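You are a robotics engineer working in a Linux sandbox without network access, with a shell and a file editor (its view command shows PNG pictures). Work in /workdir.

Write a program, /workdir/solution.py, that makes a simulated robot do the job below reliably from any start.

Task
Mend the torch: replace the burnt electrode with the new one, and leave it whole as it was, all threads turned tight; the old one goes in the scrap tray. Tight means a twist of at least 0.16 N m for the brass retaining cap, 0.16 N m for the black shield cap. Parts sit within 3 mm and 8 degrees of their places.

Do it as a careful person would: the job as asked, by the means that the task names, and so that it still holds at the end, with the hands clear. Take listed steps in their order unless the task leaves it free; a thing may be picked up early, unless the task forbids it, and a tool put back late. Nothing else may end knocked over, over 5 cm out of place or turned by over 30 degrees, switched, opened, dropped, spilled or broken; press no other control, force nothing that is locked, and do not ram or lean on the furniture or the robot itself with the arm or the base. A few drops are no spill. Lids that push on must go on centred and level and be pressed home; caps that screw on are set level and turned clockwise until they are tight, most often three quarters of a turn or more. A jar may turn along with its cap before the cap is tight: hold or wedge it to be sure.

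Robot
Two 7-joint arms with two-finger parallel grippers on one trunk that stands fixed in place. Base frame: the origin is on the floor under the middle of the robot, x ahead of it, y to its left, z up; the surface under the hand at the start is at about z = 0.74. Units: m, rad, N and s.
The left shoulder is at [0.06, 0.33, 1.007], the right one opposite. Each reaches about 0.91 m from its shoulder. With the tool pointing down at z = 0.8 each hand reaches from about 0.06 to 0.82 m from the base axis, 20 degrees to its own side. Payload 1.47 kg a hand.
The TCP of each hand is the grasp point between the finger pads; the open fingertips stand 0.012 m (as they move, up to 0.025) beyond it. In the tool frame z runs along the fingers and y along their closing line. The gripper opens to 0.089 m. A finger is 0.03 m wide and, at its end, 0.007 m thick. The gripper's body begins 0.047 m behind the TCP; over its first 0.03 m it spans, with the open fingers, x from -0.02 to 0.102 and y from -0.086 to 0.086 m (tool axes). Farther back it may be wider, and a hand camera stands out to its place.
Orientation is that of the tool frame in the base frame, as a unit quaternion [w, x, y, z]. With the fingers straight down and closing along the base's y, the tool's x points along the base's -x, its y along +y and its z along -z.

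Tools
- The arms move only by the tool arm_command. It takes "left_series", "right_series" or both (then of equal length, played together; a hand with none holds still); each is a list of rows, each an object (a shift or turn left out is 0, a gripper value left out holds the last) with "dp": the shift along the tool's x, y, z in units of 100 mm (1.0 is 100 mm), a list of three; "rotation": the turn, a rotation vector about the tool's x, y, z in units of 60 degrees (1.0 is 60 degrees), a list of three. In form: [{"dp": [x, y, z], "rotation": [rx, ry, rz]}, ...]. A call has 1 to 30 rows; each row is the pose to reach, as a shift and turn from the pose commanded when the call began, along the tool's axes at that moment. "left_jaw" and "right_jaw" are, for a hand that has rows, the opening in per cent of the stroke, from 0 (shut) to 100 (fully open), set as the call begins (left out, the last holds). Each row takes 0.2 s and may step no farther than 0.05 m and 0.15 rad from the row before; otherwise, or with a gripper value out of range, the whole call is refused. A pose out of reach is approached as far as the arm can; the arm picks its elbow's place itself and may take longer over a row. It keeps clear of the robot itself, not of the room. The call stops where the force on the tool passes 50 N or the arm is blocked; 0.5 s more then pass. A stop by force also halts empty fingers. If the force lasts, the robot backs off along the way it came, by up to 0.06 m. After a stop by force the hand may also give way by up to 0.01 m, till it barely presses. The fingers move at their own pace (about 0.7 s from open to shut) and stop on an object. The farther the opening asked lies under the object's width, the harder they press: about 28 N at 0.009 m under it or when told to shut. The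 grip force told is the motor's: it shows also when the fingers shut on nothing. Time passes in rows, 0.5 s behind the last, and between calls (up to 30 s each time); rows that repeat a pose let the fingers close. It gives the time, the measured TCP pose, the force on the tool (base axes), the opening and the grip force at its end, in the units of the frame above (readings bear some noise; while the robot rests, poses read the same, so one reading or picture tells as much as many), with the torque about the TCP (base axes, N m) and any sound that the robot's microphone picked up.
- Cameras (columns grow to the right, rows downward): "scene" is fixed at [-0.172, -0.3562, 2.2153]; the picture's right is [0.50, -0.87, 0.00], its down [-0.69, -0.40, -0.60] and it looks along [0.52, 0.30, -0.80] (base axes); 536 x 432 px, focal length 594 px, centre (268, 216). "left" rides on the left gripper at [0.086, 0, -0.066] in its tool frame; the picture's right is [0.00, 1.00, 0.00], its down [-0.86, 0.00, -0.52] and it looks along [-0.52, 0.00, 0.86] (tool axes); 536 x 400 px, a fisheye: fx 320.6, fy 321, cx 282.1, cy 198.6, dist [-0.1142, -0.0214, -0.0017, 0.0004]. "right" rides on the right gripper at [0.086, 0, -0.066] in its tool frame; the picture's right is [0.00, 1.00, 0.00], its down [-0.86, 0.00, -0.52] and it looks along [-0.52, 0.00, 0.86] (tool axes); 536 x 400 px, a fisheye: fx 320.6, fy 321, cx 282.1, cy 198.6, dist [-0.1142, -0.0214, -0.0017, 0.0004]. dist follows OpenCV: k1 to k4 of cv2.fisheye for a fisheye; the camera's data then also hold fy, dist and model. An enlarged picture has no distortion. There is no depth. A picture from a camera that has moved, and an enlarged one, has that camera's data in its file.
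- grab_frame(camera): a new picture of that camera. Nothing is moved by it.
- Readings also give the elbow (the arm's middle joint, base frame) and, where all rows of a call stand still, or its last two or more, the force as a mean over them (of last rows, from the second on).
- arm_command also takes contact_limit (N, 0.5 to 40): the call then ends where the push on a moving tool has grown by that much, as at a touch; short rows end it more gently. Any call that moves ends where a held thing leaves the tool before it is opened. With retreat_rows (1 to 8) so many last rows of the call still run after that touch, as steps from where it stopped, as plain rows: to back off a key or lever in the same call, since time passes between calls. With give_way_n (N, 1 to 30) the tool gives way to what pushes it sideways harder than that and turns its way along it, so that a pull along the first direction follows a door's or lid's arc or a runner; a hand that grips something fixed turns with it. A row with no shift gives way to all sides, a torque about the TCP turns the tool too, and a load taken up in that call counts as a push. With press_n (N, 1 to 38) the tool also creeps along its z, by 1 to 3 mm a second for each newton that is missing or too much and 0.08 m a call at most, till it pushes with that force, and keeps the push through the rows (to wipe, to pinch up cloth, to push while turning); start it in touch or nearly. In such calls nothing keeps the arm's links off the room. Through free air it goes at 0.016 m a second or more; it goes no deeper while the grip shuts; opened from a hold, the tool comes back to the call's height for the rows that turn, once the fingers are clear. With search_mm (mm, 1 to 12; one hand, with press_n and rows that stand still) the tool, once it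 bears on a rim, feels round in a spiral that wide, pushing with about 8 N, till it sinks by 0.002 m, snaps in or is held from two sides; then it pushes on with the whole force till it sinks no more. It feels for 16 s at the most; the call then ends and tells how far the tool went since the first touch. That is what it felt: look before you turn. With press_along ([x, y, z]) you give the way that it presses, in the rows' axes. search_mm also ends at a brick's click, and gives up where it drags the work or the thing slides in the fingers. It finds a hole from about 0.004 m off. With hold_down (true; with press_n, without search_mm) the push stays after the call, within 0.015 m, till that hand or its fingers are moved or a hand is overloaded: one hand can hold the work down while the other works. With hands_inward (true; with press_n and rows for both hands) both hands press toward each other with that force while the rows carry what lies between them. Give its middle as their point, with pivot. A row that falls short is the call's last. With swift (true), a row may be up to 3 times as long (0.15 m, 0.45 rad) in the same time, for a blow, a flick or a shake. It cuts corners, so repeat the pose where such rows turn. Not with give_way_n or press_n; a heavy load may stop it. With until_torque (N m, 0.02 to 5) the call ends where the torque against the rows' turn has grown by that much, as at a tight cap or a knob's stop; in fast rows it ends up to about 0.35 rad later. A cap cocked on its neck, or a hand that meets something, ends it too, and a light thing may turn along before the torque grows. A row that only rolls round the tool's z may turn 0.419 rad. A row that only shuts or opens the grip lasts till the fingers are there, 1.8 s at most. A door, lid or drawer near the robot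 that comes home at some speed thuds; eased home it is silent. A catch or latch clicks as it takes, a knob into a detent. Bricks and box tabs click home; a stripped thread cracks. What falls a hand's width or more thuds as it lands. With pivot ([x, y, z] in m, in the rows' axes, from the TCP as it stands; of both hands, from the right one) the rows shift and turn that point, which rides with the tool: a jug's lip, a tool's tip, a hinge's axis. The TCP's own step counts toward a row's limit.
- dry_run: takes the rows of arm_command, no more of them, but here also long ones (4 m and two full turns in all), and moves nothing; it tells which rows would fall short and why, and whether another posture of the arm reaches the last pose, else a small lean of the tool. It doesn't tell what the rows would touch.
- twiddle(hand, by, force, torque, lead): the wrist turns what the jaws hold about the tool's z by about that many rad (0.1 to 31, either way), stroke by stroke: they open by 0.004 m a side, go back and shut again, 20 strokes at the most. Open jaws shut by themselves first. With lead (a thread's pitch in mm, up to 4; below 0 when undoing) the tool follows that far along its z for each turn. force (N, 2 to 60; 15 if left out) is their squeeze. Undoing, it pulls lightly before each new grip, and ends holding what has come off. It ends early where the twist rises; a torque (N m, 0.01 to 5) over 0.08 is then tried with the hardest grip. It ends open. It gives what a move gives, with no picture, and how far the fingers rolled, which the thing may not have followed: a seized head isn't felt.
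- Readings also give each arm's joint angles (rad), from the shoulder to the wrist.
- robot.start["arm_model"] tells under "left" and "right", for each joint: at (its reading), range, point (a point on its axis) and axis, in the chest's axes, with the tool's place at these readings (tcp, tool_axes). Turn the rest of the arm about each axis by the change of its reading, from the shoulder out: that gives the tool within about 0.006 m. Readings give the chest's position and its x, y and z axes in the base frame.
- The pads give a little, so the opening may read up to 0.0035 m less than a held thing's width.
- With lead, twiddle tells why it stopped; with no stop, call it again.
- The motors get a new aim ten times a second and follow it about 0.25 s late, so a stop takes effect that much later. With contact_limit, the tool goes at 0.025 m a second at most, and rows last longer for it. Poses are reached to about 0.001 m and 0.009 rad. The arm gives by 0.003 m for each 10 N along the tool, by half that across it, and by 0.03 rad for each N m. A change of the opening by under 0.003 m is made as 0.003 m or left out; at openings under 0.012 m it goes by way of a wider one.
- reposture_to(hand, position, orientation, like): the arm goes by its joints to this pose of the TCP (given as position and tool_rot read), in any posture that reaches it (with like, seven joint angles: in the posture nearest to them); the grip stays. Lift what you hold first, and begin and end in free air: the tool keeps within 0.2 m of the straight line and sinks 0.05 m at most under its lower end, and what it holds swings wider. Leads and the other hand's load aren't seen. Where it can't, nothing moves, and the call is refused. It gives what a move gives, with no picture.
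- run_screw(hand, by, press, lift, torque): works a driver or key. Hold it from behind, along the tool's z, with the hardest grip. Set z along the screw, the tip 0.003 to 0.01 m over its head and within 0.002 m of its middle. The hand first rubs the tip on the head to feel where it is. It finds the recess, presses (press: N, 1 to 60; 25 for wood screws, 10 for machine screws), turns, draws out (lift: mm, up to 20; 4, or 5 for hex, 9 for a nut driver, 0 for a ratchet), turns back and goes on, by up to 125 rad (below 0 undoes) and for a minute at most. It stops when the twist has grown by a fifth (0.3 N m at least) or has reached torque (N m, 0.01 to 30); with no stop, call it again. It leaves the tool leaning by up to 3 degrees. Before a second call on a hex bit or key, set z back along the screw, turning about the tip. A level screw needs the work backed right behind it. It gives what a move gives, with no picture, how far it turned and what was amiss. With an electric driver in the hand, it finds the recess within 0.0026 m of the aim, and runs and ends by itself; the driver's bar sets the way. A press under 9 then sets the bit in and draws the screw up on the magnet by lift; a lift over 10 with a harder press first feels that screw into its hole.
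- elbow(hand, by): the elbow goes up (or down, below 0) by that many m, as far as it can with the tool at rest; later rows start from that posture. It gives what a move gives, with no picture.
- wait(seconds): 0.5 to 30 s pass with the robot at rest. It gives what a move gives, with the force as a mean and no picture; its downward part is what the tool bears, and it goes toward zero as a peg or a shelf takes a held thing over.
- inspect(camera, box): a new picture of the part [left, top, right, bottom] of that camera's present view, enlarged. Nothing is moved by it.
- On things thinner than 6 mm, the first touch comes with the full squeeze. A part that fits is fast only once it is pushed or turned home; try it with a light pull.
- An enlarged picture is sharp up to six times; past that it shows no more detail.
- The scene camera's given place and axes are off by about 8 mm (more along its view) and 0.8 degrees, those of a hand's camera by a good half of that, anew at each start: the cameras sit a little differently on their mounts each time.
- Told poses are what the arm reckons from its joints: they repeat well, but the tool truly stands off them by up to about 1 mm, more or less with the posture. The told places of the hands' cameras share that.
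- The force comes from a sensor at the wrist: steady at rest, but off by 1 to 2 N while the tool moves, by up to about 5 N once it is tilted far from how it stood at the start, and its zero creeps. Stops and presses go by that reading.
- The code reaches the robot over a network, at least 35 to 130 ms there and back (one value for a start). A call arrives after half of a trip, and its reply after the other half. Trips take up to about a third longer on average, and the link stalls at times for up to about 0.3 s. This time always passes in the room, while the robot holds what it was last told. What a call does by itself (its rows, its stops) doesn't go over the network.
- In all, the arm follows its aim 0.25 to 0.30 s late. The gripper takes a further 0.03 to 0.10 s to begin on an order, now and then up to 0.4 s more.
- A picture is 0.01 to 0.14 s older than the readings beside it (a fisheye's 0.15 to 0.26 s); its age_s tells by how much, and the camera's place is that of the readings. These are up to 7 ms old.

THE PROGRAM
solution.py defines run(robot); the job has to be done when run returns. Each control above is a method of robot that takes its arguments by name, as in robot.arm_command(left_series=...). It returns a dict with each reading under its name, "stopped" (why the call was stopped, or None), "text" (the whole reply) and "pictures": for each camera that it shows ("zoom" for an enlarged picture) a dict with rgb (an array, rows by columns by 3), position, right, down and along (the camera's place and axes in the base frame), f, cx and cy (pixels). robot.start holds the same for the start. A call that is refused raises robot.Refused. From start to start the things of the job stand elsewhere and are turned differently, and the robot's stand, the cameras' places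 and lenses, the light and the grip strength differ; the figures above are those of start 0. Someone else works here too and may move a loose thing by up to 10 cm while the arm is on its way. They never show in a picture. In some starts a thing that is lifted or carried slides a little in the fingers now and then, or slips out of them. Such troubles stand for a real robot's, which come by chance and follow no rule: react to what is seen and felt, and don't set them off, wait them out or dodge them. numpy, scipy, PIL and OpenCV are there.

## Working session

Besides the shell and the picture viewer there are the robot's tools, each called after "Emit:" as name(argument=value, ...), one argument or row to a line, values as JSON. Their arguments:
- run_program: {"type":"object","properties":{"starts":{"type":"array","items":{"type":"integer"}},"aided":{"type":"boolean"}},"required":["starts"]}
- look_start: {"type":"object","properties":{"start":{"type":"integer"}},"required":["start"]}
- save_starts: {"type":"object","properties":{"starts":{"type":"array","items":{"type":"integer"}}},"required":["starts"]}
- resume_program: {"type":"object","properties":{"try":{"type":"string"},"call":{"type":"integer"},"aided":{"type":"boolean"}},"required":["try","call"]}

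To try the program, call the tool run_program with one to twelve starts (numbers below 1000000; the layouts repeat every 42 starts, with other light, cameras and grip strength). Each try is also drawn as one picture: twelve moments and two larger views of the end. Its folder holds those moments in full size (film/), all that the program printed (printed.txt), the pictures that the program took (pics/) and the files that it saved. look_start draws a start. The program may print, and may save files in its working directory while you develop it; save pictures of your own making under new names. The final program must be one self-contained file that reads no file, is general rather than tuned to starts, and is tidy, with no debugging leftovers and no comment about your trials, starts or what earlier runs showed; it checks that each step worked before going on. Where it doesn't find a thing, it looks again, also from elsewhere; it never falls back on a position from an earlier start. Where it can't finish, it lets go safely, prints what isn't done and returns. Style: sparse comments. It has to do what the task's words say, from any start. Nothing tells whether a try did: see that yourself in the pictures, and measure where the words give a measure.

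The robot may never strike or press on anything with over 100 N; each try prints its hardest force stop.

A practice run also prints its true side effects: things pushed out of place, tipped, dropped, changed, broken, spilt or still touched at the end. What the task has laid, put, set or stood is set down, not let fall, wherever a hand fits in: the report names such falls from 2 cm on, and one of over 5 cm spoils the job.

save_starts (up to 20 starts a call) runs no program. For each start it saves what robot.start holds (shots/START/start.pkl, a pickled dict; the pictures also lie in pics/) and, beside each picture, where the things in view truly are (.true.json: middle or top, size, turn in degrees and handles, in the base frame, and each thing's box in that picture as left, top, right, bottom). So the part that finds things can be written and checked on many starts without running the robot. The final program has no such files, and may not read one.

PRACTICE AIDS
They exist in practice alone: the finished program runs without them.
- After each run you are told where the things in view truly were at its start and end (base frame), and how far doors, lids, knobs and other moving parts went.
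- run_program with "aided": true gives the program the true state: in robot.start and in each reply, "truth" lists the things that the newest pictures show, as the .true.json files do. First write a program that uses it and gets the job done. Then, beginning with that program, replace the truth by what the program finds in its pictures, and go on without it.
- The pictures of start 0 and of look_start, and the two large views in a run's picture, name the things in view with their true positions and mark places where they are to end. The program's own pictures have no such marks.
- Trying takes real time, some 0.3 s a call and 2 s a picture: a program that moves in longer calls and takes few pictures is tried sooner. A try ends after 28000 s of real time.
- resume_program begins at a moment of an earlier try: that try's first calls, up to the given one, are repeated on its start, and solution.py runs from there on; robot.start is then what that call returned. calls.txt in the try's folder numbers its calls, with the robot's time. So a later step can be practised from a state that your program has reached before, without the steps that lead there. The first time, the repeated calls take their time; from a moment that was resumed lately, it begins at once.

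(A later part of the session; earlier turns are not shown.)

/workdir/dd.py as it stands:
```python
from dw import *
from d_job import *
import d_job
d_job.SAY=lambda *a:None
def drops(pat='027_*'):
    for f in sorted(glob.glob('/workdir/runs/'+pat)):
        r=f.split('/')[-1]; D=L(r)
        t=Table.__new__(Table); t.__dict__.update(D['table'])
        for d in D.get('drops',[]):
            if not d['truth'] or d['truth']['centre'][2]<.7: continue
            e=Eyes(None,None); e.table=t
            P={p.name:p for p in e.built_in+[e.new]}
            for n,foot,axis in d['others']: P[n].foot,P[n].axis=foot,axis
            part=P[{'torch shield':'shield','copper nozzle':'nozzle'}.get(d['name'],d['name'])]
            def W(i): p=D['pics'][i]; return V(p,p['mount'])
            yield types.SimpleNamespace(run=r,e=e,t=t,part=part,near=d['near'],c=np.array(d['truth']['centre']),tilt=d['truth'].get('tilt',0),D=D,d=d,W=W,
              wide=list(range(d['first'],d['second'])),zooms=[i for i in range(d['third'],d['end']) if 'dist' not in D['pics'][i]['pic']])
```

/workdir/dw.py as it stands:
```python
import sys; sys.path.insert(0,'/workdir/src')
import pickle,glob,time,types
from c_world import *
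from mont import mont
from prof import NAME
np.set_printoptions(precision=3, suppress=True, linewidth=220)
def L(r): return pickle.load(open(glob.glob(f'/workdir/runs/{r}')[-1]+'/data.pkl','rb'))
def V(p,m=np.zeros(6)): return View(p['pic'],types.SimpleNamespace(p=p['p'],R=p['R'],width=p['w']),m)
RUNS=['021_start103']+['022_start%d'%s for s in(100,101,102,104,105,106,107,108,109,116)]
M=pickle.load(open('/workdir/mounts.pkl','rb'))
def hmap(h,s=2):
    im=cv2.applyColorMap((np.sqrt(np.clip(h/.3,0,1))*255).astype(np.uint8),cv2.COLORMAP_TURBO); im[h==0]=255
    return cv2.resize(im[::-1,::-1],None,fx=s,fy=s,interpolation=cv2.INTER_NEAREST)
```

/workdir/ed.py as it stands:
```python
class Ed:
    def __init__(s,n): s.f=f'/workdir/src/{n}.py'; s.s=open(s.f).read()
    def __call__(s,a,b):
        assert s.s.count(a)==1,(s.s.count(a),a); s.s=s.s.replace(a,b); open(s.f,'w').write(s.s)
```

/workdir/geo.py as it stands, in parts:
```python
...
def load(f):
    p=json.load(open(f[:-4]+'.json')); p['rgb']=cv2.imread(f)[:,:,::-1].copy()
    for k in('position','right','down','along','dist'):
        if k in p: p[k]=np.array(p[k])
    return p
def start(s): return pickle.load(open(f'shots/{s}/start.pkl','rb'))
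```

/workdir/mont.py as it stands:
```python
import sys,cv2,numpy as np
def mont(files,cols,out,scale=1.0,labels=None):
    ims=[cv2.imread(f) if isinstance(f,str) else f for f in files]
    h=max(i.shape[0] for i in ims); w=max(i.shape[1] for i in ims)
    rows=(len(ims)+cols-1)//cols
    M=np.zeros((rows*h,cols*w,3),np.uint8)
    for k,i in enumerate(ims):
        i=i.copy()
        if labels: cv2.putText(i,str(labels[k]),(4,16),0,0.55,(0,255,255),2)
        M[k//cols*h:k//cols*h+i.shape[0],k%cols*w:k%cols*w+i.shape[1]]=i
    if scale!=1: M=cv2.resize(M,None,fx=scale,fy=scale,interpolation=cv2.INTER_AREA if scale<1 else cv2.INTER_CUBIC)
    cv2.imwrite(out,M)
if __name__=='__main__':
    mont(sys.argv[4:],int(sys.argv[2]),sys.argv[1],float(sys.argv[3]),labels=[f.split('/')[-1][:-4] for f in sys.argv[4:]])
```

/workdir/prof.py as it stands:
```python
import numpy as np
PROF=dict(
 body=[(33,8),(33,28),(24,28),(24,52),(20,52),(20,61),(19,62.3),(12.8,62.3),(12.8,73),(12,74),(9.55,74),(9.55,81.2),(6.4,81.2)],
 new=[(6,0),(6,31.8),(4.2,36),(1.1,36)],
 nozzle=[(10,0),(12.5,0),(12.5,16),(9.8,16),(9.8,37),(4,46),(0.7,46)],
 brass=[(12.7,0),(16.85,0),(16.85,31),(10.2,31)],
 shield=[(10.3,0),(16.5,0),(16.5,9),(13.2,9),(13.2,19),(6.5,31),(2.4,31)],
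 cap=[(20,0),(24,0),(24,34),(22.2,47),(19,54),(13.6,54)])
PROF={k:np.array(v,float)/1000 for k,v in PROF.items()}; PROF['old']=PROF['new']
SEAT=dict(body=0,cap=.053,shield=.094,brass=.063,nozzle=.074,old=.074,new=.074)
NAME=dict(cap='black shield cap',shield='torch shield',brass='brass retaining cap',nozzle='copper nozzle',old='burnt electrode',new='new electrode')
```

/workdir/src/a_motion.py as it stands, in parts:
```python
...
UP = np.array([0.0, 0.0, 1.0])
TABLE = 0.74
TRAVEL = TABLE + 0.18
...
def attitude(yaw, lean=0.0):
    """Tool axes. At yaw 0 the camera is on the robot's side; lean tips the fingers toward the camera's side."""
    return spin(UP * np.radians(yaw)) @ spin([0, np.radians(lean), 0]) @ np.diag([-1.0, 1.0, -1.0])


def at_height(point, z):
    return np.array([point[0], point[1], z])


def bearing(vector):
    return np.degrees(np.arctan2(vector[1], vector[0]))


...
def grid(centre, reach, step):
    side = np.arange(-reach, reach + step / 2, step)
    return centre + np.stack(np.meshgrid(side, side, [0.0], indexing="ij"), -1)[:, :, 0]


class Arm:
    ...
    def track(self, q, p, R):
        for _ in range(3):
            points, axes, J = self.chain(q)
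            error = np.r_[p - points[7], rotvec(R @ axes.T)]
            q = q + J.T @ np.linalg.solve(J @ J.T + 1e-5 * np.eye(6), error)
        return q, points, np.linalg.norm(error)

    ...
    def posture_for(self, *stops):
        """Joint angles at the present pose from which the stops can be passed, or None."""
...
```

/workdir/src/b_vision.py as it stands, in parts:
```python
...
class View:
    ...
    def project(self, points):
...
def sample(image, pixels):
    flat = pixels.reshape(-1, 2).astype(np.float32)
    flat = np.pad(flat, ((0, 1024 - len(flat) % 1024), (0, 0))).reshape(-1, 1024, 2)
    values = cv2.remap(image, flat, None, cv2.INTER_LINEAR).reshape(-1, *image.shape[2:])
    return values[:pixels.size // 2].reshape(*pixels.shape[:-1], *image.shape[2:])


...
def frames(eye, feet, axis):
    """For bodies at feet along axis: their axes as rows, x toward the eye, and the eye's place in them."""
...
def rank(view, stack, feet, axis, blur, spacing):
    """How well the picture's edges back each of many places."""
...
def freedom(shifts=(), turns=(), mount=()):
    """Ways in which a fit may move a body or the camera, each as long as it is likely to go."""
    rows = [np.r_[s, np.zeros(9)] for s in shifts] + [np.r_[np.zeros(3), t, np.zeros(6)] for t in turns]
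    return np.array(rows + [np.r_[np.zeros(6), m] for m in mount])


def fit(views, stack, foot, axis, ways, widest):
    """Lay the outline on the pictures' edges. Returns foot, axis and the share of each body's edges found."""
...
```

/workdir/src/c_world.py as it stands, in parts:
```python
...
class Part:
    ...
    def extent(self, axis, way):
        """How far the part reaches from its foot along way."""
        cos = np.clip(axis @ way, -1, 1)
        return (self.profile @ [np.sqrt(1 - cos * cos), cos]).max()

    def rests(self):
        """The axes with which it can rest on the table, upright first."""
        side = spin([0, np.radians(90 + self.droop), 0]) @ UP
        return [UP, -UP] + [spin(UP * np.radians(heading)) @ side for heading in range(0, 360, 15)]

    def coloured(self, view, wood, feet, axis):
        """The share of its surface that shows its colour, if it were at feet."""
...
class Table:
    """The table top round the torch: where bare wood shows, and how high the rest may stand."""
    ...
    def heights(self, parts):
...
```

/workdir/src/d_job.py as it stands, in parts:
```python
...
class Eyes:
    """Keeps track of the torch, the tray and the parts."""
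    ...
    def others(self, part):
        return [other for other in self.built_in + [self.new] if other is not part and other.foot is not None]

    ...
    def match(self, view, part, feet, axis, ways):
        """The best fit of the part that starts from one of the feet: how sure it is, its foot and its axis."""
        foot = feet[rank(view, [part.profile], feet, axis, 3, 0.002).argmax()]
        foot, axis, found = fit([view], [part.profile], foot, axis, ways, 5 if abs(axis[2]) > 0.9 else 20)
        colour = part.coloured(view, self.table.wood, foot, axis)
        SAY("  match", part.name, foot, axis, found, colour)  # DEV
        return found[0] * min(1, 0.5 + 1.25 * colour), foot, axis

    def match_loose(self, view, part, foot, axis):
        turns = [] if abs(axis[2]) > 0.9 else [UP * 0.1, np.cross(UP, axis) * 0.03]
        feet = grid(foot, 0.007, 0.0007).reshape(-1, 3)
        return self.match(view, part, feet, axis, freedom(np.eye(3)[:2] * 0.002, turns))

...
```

View /workdir/v/a.png

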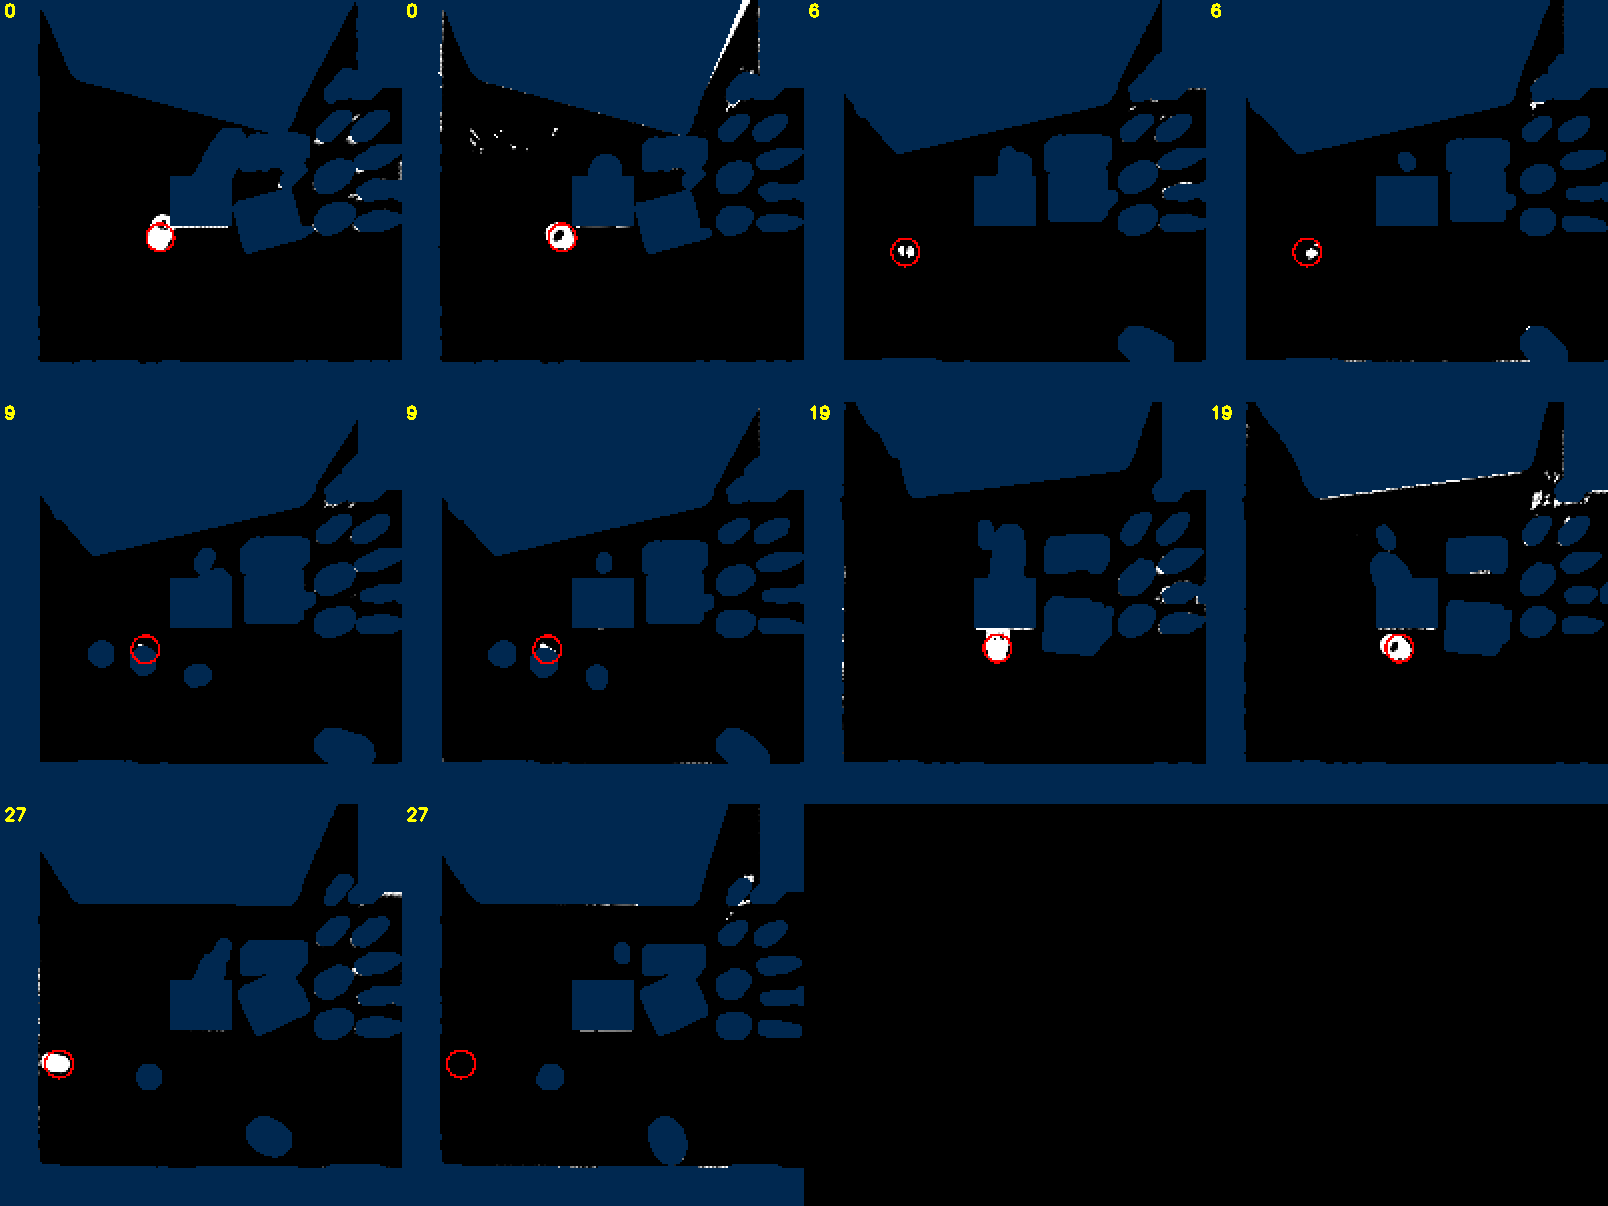

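```bash
cd /workdir && cat > exa.py <<'E'
from dd import *
def examine(e,part,views,place,K=6):
    t=e.table; heights=t.heights(e.others(part))
    floors=grid(at_height(place,TABLE),.02,.002).reshape(-1,3)
    cands=[]
    for axis in part.rests():
        feet=floors+at_height(-axis*part.height/2,part.extent(axis,-UP))
        sc=sum(rank(v,[part.profile],feet,axis,5,.0025) for v in views)
        cands.append((sc.max(),feet[sc.argmax()],axis))
    cands.sort(key=lambda c:-c[0]); fits=[]
    for sc,foot,axis in cands[:K]:
        lying=abs(axis[2])<.9
        turns=[UP*.1,np.cross(UP,axis)*.03] if lying else []
        f,a,found=fit(views,[part.profile],foot,axis,freedom(np.diag([.002,.002,.0007]),turns),20 if lying else 12)
        col=np.mean([part.coloured(v,t.wood,f,a) for v in views])
        fits.append((found[0]*min(1,.5+1.25*col),f,a,col,sc))
    return sorted(fits,key=lambda f:-f[0])
if __name__=='__main__':
  for k,s in enumerate(drops()):
    vs=[s.W(i) for i in s.zooms]
    if not vs: print(k,'no zoom'); continue
    t0=time.time(); F=examine(s.e,s.part,vs,s.c+[.006,-.005,0]); dt=time.time()-t0
    b=F[0]; m=b[1]+b[2]*s.part.height/2
    rival=max([f[0] for f in F if f[2]@b[2]<.8],default=0)
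    neg={p.name[:5]:round(examine(s.e,p,vs,s.c,3)[0][0],2) for p in (s.e.new,s.e.old,s.e.nozzle,s.e.brass,s.e.shield,s.e.cap) if p is not s.part}
    w=max(neg,key=neg.get)
    print(k,s.part.name[:9],len(vs),'tilt',s.tilt,'->%.0f'%np.degrees(np.arccos(b[2][2])),'err',((m-s.c)*1e3).round(1),'sure %.2f col %.2f rival %.2f'%(b[0],b[3],rival),'neg',w,neg[w],'%.1fs'%dt)
E
python exa.py
```

```text
0 black shi 2 tilt 0 ->0 err [-0.6  0.2 -0.5] sure 0.82 col 0.40 rival 0.24 neg burnt 0.16 2.4s
1 brass ret 2 tilt 180 ->180 err [-0.   0.7 -0.9] sure 0.70 col 0.74 rival 0.64 neg shiel 0.39 1.9s
2 nozzle 2 tilt 97 ->98 err [ 0.2  0.9 -2.4] sure 0.64 col 0.69 rival 0.27 neg new e 0.35 2.2s
3 burnt ele 2 tilt 90 ->89 err [-0.1  0.7 -0.7] sure 0.32 col 0.00 rival 0.26 neg shiel 0.33 1.6s
4 new elect 2 tilt 90 ->93 err [-0.   0.3 -1.6] sure 0.70 col 0.72 rival 0.54 neg shiel 0.52 1.5s
5 black shi 2 tilt 90 ->91 err [ 0.7 -0.5 -0.3] sure 0.40 col 0.00 rival 0.20 neg shiel 0.38 1.8s
6 shield 2 tilt 108 ->109 err [ 0.6 -0.4 -1.2] sure 0.68 col 1.00 rival 0.24 neg burnt 0.23 1.8s
7 brass ret 2 tilt 90 ->90 err [ 0.1 -0.8 -1.4] sure 0.59 col 0.25 rival 0.55 neg shiel 0.46 2.0s
8 nozzle 2 tilt 0 ->0 err [ 0.1 -0.4 -0.8] sure 0.77 col 0.84 rival 0.18 neg new e 0.35 1.7s
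9 burnt ele 2 tilt 90 ->92 err [ 0.8 -0.7 -1.5] sure 0.25 col 0.03 rival 0.20 neg brass 0.27 1.5s
10 new elect 2 tilt 90 ->90 err [ 0.3 -1.1 -0.7] sure 0.64 col 0.80 rival 0.52 neg burnt 0.32 1.5s
11 black shi 2 tilt 90 ->90 err [ 1.1  0.2 -0.4] sure 0.38 col 0.00 rival 0.17 neg shiel 0.24 2.3s
12 shield 2 tilt 0 ->0 err [ 0.4 -0.5 -0.2] sure 0.89 col 0.77 rival 0.25 neg burnt 0.17 2.0s
13 brass ret 2 tilt 90 ->90 err [ 0.5  0.2 -0.6] sure 0.66 col 0.27 rival 0.49 neg shiel 0.3 1.9s
14 nozzle 2 tilt 97 ->97 err [ 0.  -0.1 -1.4] sure 0.70 col 0.81 rival 0.19 neg new e 0.36 1.9s
15 burnt ele 2 tilt 90 ->90 err [ 0.9 -0.1 -0.8] sure 0.53 col 0.19 rival 0.44 neg new e 0.36 1.0s
16 no zoom
17 black shi 2 tilt 0 ->0 err [0.1 0.  0.3] sure 0.85 col 0.54 rival 0.26 neg shiel 0.2 2.2s
18 shield 2 tilt 108 ->108 err [-0.7  0.3 -0.4] sure 0.66 col 0.97 rival 0.18 neg nozzl 0.13 1.4s
19 black shi 2 tilt 0 ->0 err [-0.5  0.  -0.7] sure 0.87 col 0.54 rival 0.28 neg shiel 0.21 1.7s
20 shield 2 tilt 0 ->0 err [-0.1  0.2  1. ] sure 0.87 col 0.80 rival 0.24 neg brass 0.16 2.1s
21 brass ret 2 tilt 180 ->180 err [-0.7 -0.4  2.2] sure 0.66 col 0.47 rival 0.61 neg shiel 0.27 1.4s
22 nozzle 2 tilt 0 ->0 err [-0.4 -0.3  0.3] sure 0.84 col 0.84 rival 0.22 neg new e 0.37 1.3s
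23 burnt ele 2 tilt 90 ->90 err [-0.4  0.2 -1.8] sure 0.62 col 0.43 rival 0.51 neg shiel 0.32 1.1s
24 new elect 2 tilt 90 ->90 err [ 0.   0.3 -0.7] sure 0.66 col 0.78 rival 0.52 neg burnt 0.33 1.0s
25 black shi 2 tilt 90 ->90 err [-0.2 -0.5  0.2] sure 0.41 col 0.00 rival 0.23 neg shiel 0.31 2.2s
26 shield 2 tilt 0 ->0 err [-0.3  0.5 -1.1] sure 0.85 col 0.80 rival 0.25 neg nozzl 0.16 2.0s
27 brass ret 2 tilt 180 ->180 err [-0.1  0.9 -1. ] sure 0.62 col 0.97 rival 0.60 neg nozzl 0.14 1.8s
28 black shi 2 tilt 90 ->89 err [ 0.1 -0.3  0.2] sure 0.36 col 0.00 rival 0.26 neg burnt 0.37 2.1s
29 shield 2 tilt 0 ->0 err [-0.2 -0.7 -0.2] sure 0.86 col 0.80 rival 0.26 neg brass 0.17 1.5s
30 brass ret 2 tilt 90 ->90 err [-0.  -0.3 -0.7] sure 0.54 col 0.23 rival 0.49 neg shiel 0.36 1.8s
31 nozzle 2 tilt 97 ->97 err [-0.4  0.2 -0.8] sure 0.62 col 0.73 rival 0.14 neg new e 0.35 1.9s
32 burnt ele 2 tilt 90 ->90 err [ 0.  -0.2 -0.8] sure 0.40 col 0.11 rival 0.34 neg new e 0.32 1.4s
```

```bash
cd /workdir && cat > exb.py <<'E'
from exa import *
ims=[];lab=[]
for k,s in enumerate(drops()):
    if s.part.name[:3] not in('bla','bra','bur') or not s.zooms: continue
    vs=[s.W(i) for i in s.zooms]; b=examine(s.e,s.part,vs,s.c,3)[0]; part=s.part; o=[]
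    for v in vs:
        z=np.linspace(0.12,0.88,5)*part.height; r=0.8*np.interp(z,part.profile[:,1],part.profile[:,0])
        skin=np.vstack([np.c_[r*np.cos(a),r*np.sin(a),z] for a in(-0.6,0,0.6)])
        t=sample(v.tones,v.project(b[1]+skin@frames(v.eye,b[1],b[2])[0]))-s.t.wood
        o.append(np.percentile(t,[15,50,85],axis=0).T.round(2).tolist())
        if k in(1,7,21,27,5,3): ims.append(((v.picture['rgb'][:,:,::-1]/255.)**.75*255).astype(np.uint8)); lab.append(k)
    print(k,part.name[:9],s.tilt,' | '.join(' '.join('%.2f/%.2f/%.2f'%tuple(x) for x in y) for y in o))
mont(ims,4,'v/a.png',labels=lab,scale=.7)
E
python exb.py
```

```text
0 black shi 0 -0.15/-0.07/-0.03 0.08/0.17/0.29 -0.80/-0.68/-0.56 | -0.15/-0.08/-0.03 0.09/0.21/0.31 -1.04/-0.78/-0.62
1 brass ret 180 0.02/0.13/0.16 -0.48/-0.46/-0.43 -0.17/-0.05/0.44 | 0.03/0.18/0.18 -0.61/-0.57/-0.45 -0.19/-0.18/0.33
3 burnt ele 90 -0.08/-0.05/-0.02 0.23/0.25/0.26 -0.60/-0.55/-0.42 | -0.08/-0.04/-0.03 0.23/0.25/0.26 -0.59/-0.52/-0.39
5 black shi 90 -0.20/-0.20/-0.19 0.31/0.32/0.34 -0.59/-0.35/-0.15 | -0.20/-0.20/-0.19 0.31/0.31/0.34 -0.56/-0.32/-0.08
7 brass ret 90 -0.13/-0.10/0.05 -0.54/-0.26/-0.20 -0.07/0.83/0.88 | -0.01/0.01/0.04 -0.51/-0.46/-0.37 0.23/0.34/0.74
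9 burnt ele 90 0.04/0.06/0.12 -0.64/-0.54/-0.45 -0.25/-0.07/0.04 | 0.03/0.05/0.16 -0.55/-0.49/0.06 -0.99/-0.14/0.28
11 black shi 90 -0.19/-0.19/-0.17 0.30/0.31/0.35 -0.74/-0.56/-0.10 | -0.20/-0.19/-0.17 0.30/0.31/0.34 -0.85/-0.52/-0.23
13 brass ret 90 -0.14/-0.00/0.10 -0.56/-0.36/-0.08 -0.16/0.28/0.76 | 0.02/0.04/0.07 -0.53/-0.45/-0.41 -0.19/0.16/0.43
15 burnt ele 90 -0.05/-0.04/-0.04 0.22/0.23/0.25 -0.69/-0.62/-0.45 | -0.05/-0.04/-0.03 0.21/0.24/0.26 -0.88/-0.72/-0.58
17 black shi 0 -0.15/-0.05/-0.01 0.08/0.18/0.29 -0.91/-0.79/-0.69 | -0.13/-0.05/-0.01 0.06/0.17/0.29 -0.89/-0.78/-0.65
19 black shi 0 -0.16/-0.05/-0.02 0.06/0.18/0.29 -0.95/-0.80/-0.66 | -0.14/-0.05/-0.02 0.06/0.14/0.28 -0.91/-0.81/-0.61
21 brass ret 180 -0.01/0.03/0.14 -0.43/-0.41/-0.38 -0.23/0.36/0.70 | -0.25/0.03/0.18 -0.52/-0.21/0.14 -0.35/0.13/1.07
23 burnt ele 90 -0.04/-0.02/-0.01 0.20/0.22/0.24 -0.84/-0.74/-0.63 | -0.04/-0.03/-0.01 0.21/0.23/0.25 -0.87/-0.81/-0.67
25 black shi 90 -0.19/-0.18/-0.17 0.31/0.32/0.33 -0.65/-0.50/-0.14 | -0.19/-0.19/-0.15 0.31/0.31/0.32 -0.74/-0.39/-0.05
27 brass ret 180 0.08/0.21/0.22 -0.88/-0.85/-0.57 -0.30/-0.28/-0.06 | 0.10/0.22/0.23 -0.94/-0.90/-0.60 -0.41/-0.37/-0.19
28 black shi 90 -0.20/-0.19/-0.18 0.31/0.32/0.35 -0.66/-0.48/-0.23 | -0.27/-0.19/-0.17 0.31/0.33/0.36 -4.07/-0.69/-0.48
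30 brass ret 90 -0.15/-0.01/-0.01 -0.39/-0.35/-0.03 0.37/0.57/0.58 | 0.00/0.02/0.06 -0.52/-0.44/-0.43 0.11/0.49/0.65
32 burnt ele 90 -0.05/-0.04/-0.01 0.22/0.24/0.26 -0.77/-0.68/-0.50 | -0.06/-0.03/-0.02 0.23/0.24/0.26 -0.74/-0.59/-0.47
```

View /workdir/v/a.png

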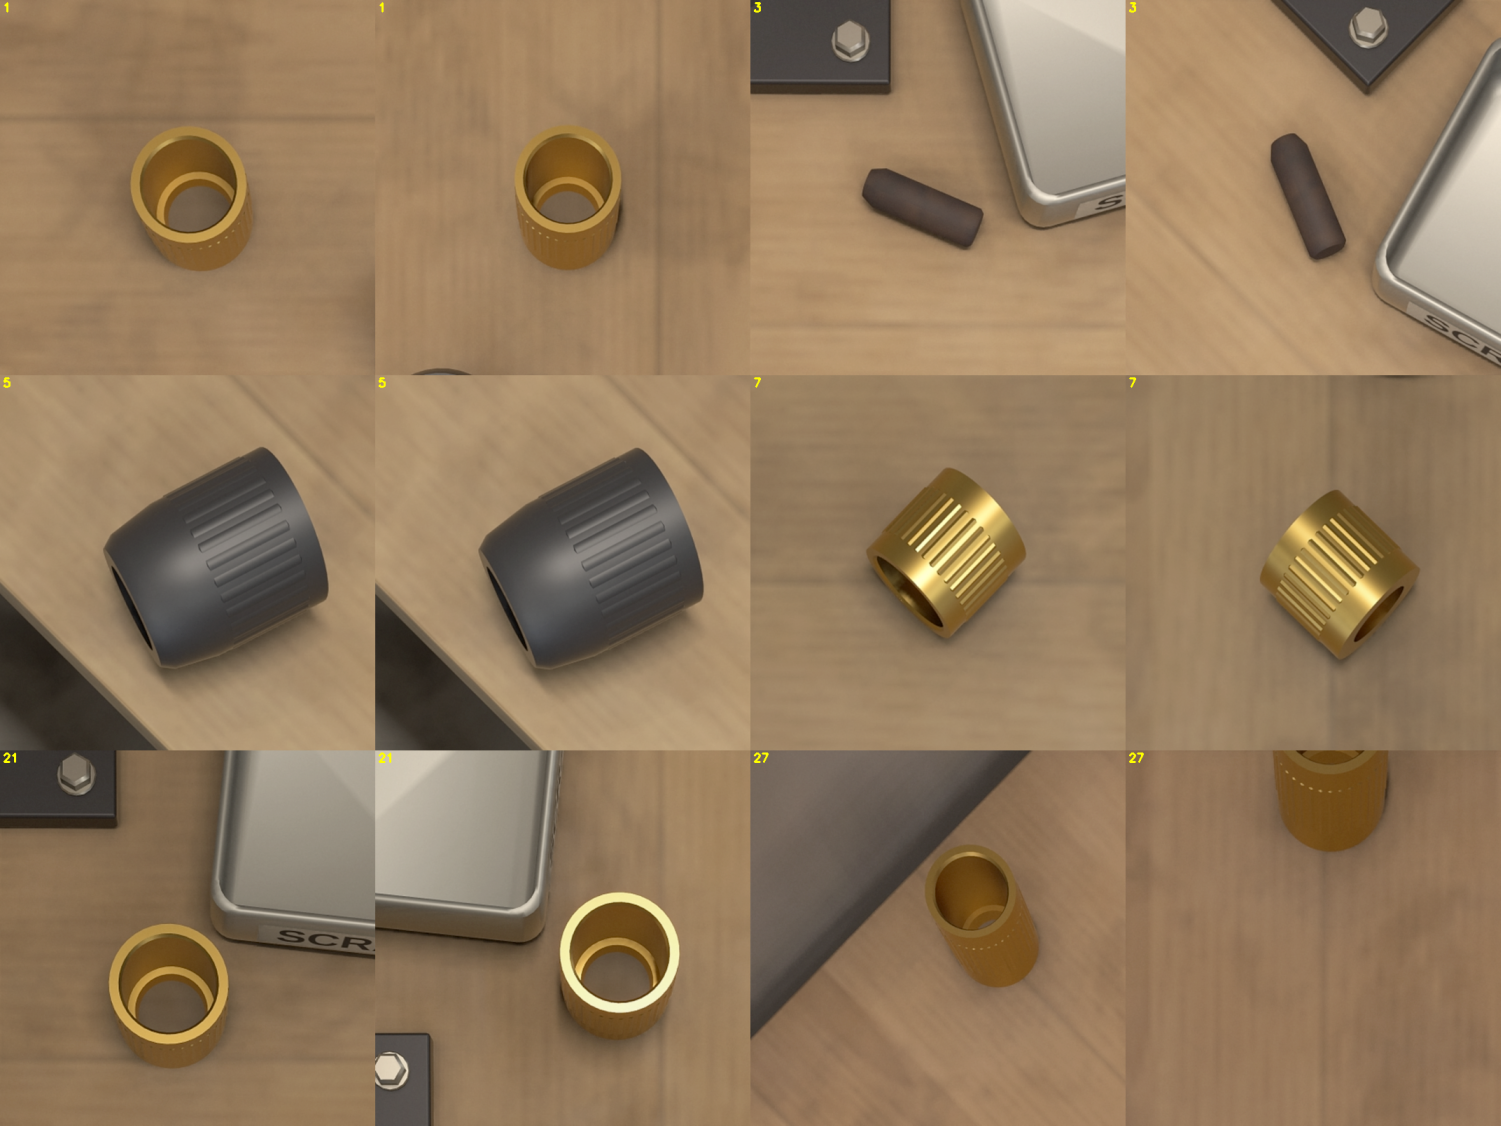

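```bash
cd /workdir && python - <<'E'
from ed import Ed
c=Ed('c_world')
c("BURNT = (-0.05, 0.24, -1.5), (0.13, 0.15, 0.7)","BURNT = (-0.05, 0.24, -1.25), (0.13, 0.15, 0.95)")
c("BRASS = (0.17, -0.65, -0.55), (0.14, 0.35, 0.8)","BRASS = (0.08, -0.63, -0.25), (0.22, 0.37, 1.1)")
c("BLACK = (-0.02, 0.1, -1.35), (0.12, 0.2, 0.6)","BLACK = (-0.08, 0.18, -1.05), (0.18, 0.24, 0.9)")
E
cat > exc.py <<'E'
from exa import *
S=[s for s in drops() if s.part.name[:3]=='bra']
for r in(12.7,13.2,13.6,14.0):
    o=[]
    for s in S:
        s.part.profile[0,0]=r/1000; vs=[s.W(i) for i in s.zooms]; F=examine(s.e,s.part,vs,s.c); b=F[0]
        o.append('%d:%.2f/%.2f(%.0f)'%(s.tilt,b[0],max([f[0] for f in F if f[2]@b[2]<.8],default=0),bearing(b[2])))
    print(r,o)
E
python exc.py
cat > rmap.py <<'E'
from dw import *
from d_job import *
st=pickle.load(open('shots/0/start.pkl','rb'))
a=Arm(types.SimpleNamespace(start=st),'left')
def athome(yaw):
    q=np.array([0.345,0.2,0,1.8,0,1.1,np.radians(yaw)+0.345-np.pi]); p=a.shoulder+[.5,-.18,.04]
    for _ in range(4): q,_,e=a.track(q,p,attitude(yaw))
    a.q,a.aim_p,a.aim_R=q,p,attitude(yaw)
if __name__=='__main__':
  a.wall=.495
  for lean in(58,50,-28):
    yaws=(60,90,120,150,180,210,240,270,300); print('lean',lean,yaws); t0=time.time()
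    for x in(.7,.62,.54,.46,.38,.3):
        row=[]
        for yaw in yaws:
            r=''
            for y in(.38,.3,.22,.14,.06,-.02):
                athome(90); p=np.array([x,y,.77]); like=a.posture_for((at_height(p,TRAVEL),yaw,lean),(p,yaw,lean))
                r+='.' if like is None else '#' if like is a.q else '+'
            row.append(r)
        print(x,' '.join(row))
    print('%.1f s'%(time.time()-t0))
E
python rmap.py
```

```text
12.7 ['180:0.16/0.14(-72)', '90:0.07/0.07(-180)', '90:0.03/0.03(0)', '180:0.20/0.10(-148)', '180:0.03/0.02(-1)', '90:0.68/0.62(124)']
13.2 ['180:0.16/0.14(-72)', '90:0.07/0.06(-180)', '90:0.03/0.03(0)', '180:0.20/0.10(-148)', '180:0.03/0.02(-1)', '90:0.69/0.61(124)']
13.6 ['180:0.16/0.14(-72)', '90:0.07/0.06(-180)', '90:0.03/0.03(0)', '180:0.20/0.10(-148)', '180:0.03/0.02(-1)', '90:0.71/0.61(124)']
14.0 ['180:0.16/0.14(-72)', '90:0.07/0.07(-180)', '90:0.03/0.03(0)', '180:0.20/0.10(-148)', '180:0.03/0.03(179)', '90:0.71/0.61(124)']
lean 58 (60, 90, 120, 150, 180, 210, 240, 270, 300)
0.7 ...... ...+## ..+### .+##++ #++### ###### #####. ##.... ......
0.62 ...+## ...+## ..+### .###++ ...#++ ...### ###### ####.. #.....
0.54 ...+## ...### ...### ...... ...+.+ +++### ++#### +####. .##...
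0.46 ...### ...### ...+## ...... ...+.. ++++## ++++## +++### ++###.
0.38 ...### ...++# ...... ...... ....++ ..+++# +++++# +++++# +++++.
0.3 ...++# ...++. ...... ...... ....++ ...+++ .+++++ ++++++ ++++++
29.7 s
lean 50 (60, 90, 120, 150, 180, 210, 240, 270, 300)
0.7 ...... ..++## ..+### .+##+# ++#### ###### #####. ###... ......
0.62 ..++## ..+### ..#### .##++# ..#+## .##### ###### ####.. ##....
0.54 ..+### ..+### ...### ..+..# ..+..+ +++### ++#### +####. .###..
0.46 ..+### ...### ...+#+ ...... ..++++ ++++## +++### +++### ++###.
0.38 ...### ...++# ...+.. .....+ ....+# ..+++# +++++# +++++# +++++.
0.3 ...++# ...+++ ...... ...... ....++ ..++++ .+++++ ++++++ ++++++
29.8 s
lean -28 (60, 90, 120, 150, 180, 210, 240, 270, 300)
0.7 #####. ###... +..... ...... ...... ...... ...... .+##.. .####.
0.62 ###### #####. ####.. ###... +##... .###.. .##### .+#### .#####
0.54 ###### ###### #####. #####. ###### .##### .##### .+#### .+####
0.46 .+#### .##### ###### ###### ###### .##### .+#### .++### .+++##
0.38 +++### ++#### +##### .##### .##### ..#### ..++## ..+++# .+++++
0.3 ..+.## +++### +++### .++### .++### ..++## .++++# .+++++ ...+++
26.1 s
```

```bash
cd /workdir && cat > exc.py <<'E'
from exa import *
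for s in drops():
    if s.part.name[:3]!='bra': continue
    o=[]; vs=[s.W(i) for i in s.zooms]
    for r in(12.7,13.2,13.6,14.0):
        s.part.profile[0,0]=r/1000; F=examine(s.e,s.part,vs,s.c); b=F[0]
        o.append('%.1f:%.2f/%.2f(%.0f)'%(r,b[0],max([f[0] for f in F if f[2]@b[2]<.8],default=0),bearing(b[2])))
    print(s.tilt,o)
E
python exc.py
cat > flip.py <<'E'
from dd import *
import re,collections
R=collections.defaultdict(list)
for r in ('026_start200','026_start174','026_start178','026_start189','026_start176','026_start190'):
    D=L(r); t=Table.__new__(Table); t.__dict__.update(D['table']); e=Eyes(None,None); e.table=t; e.brass.profile[0,0]=.0137
    P={p.name:p for p in e.built_in+[e.new]}
    for l in D['say']:
        m=re.match(r'\[c\d+ p(\d+)\]   match (.*?) \[(.*?)\] \[0. 0. 1.\]',l)
        if not m: continue
        foot=np.array(m[3].split(),float)
        if foot[2]>.75: continue
        p=D['pics'][int(m[1])]; v=V(p,p['mount']); part=P[m[2]]
        a=e.match_loose(v,part,foot,UP)[0]; b=e.match_loose(v,part,foot+UP*part.height,-UP)[0]
        R[m[2]].append(a-b)
for k,v in R.items(): print(k,np.sort(v)[:8],np.median(v))
E
python flip.py
```

```text
180 ['12.7:0.70/0.64(0)', '13.2:0.77/0.64(0)', '13.6:0.81/0.64(0)', '14.0:0.84/0.64(0)']
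90 ['12.7:0.71/0.63(-44)', '13.2:0.72/0.62(-44)', '13.6:0.72/0.62(-44)', '14.0:0.73/0.63(-44)']
90 ['12.7:0.79/0.70(-53)', '13.2:0.79/0.69(-53)', '13.6:0.79/0.68(-53)', '14.0:0.79/0.68(-53)']
180 ['12.7:0.66/0.62(0)', '13.2:0.74/0.62(0)', '13.6:0.79/0.62(0)', '14.0:0.84/0.62(0)']
180 ['12.7:0.62/0.60(0)', '13.2:0.63/0.60(0)', '13.6:0.65/0.60(0)', '14.0:0.68/0.60(0)']
90 ['12.7:0.68/0.62(124)', '13.2:0.69/0.61(124)', '13.6:0.71/0.61(124)', '14.0:0.71/0.61(124)']
new electrode [0.003 0.014 0.021 0.037 0.049 0.053 0.061 0.062] 0.10505961033877376
black shield cap [0.359 0.384 0.421 0.43  0.444 0.445 0.464 0.464] 0.5089393364111039
shield [0.008 0.429 0.438 0.443 0.443 0.447 0.447 0.449] 0.5116687502543802
brass retaining cap [0.229 0.235 0.237 0.243 0.244 0.244 0.247 0.248] 0.25422580254332133
nozzle [0.387 0.419 0.421 0.436 0.468 0.471 0.49  0.493] 0.5365432555783005
burnt electrode [-0.063 -0.054 -0.051 -0.033 -0.032 -0.03 ] -0.04166762049212702/workdir/src/b_vision.py:140: RuntimeWarning: Mean of empty slice.
  scores[some] = agreement(sample(field, pixels), normals).mean(1)
numpy/_core/_methods.py:136: RuntimeWarning: invalid value encountered in divide
  ret = um.true_divide(
```

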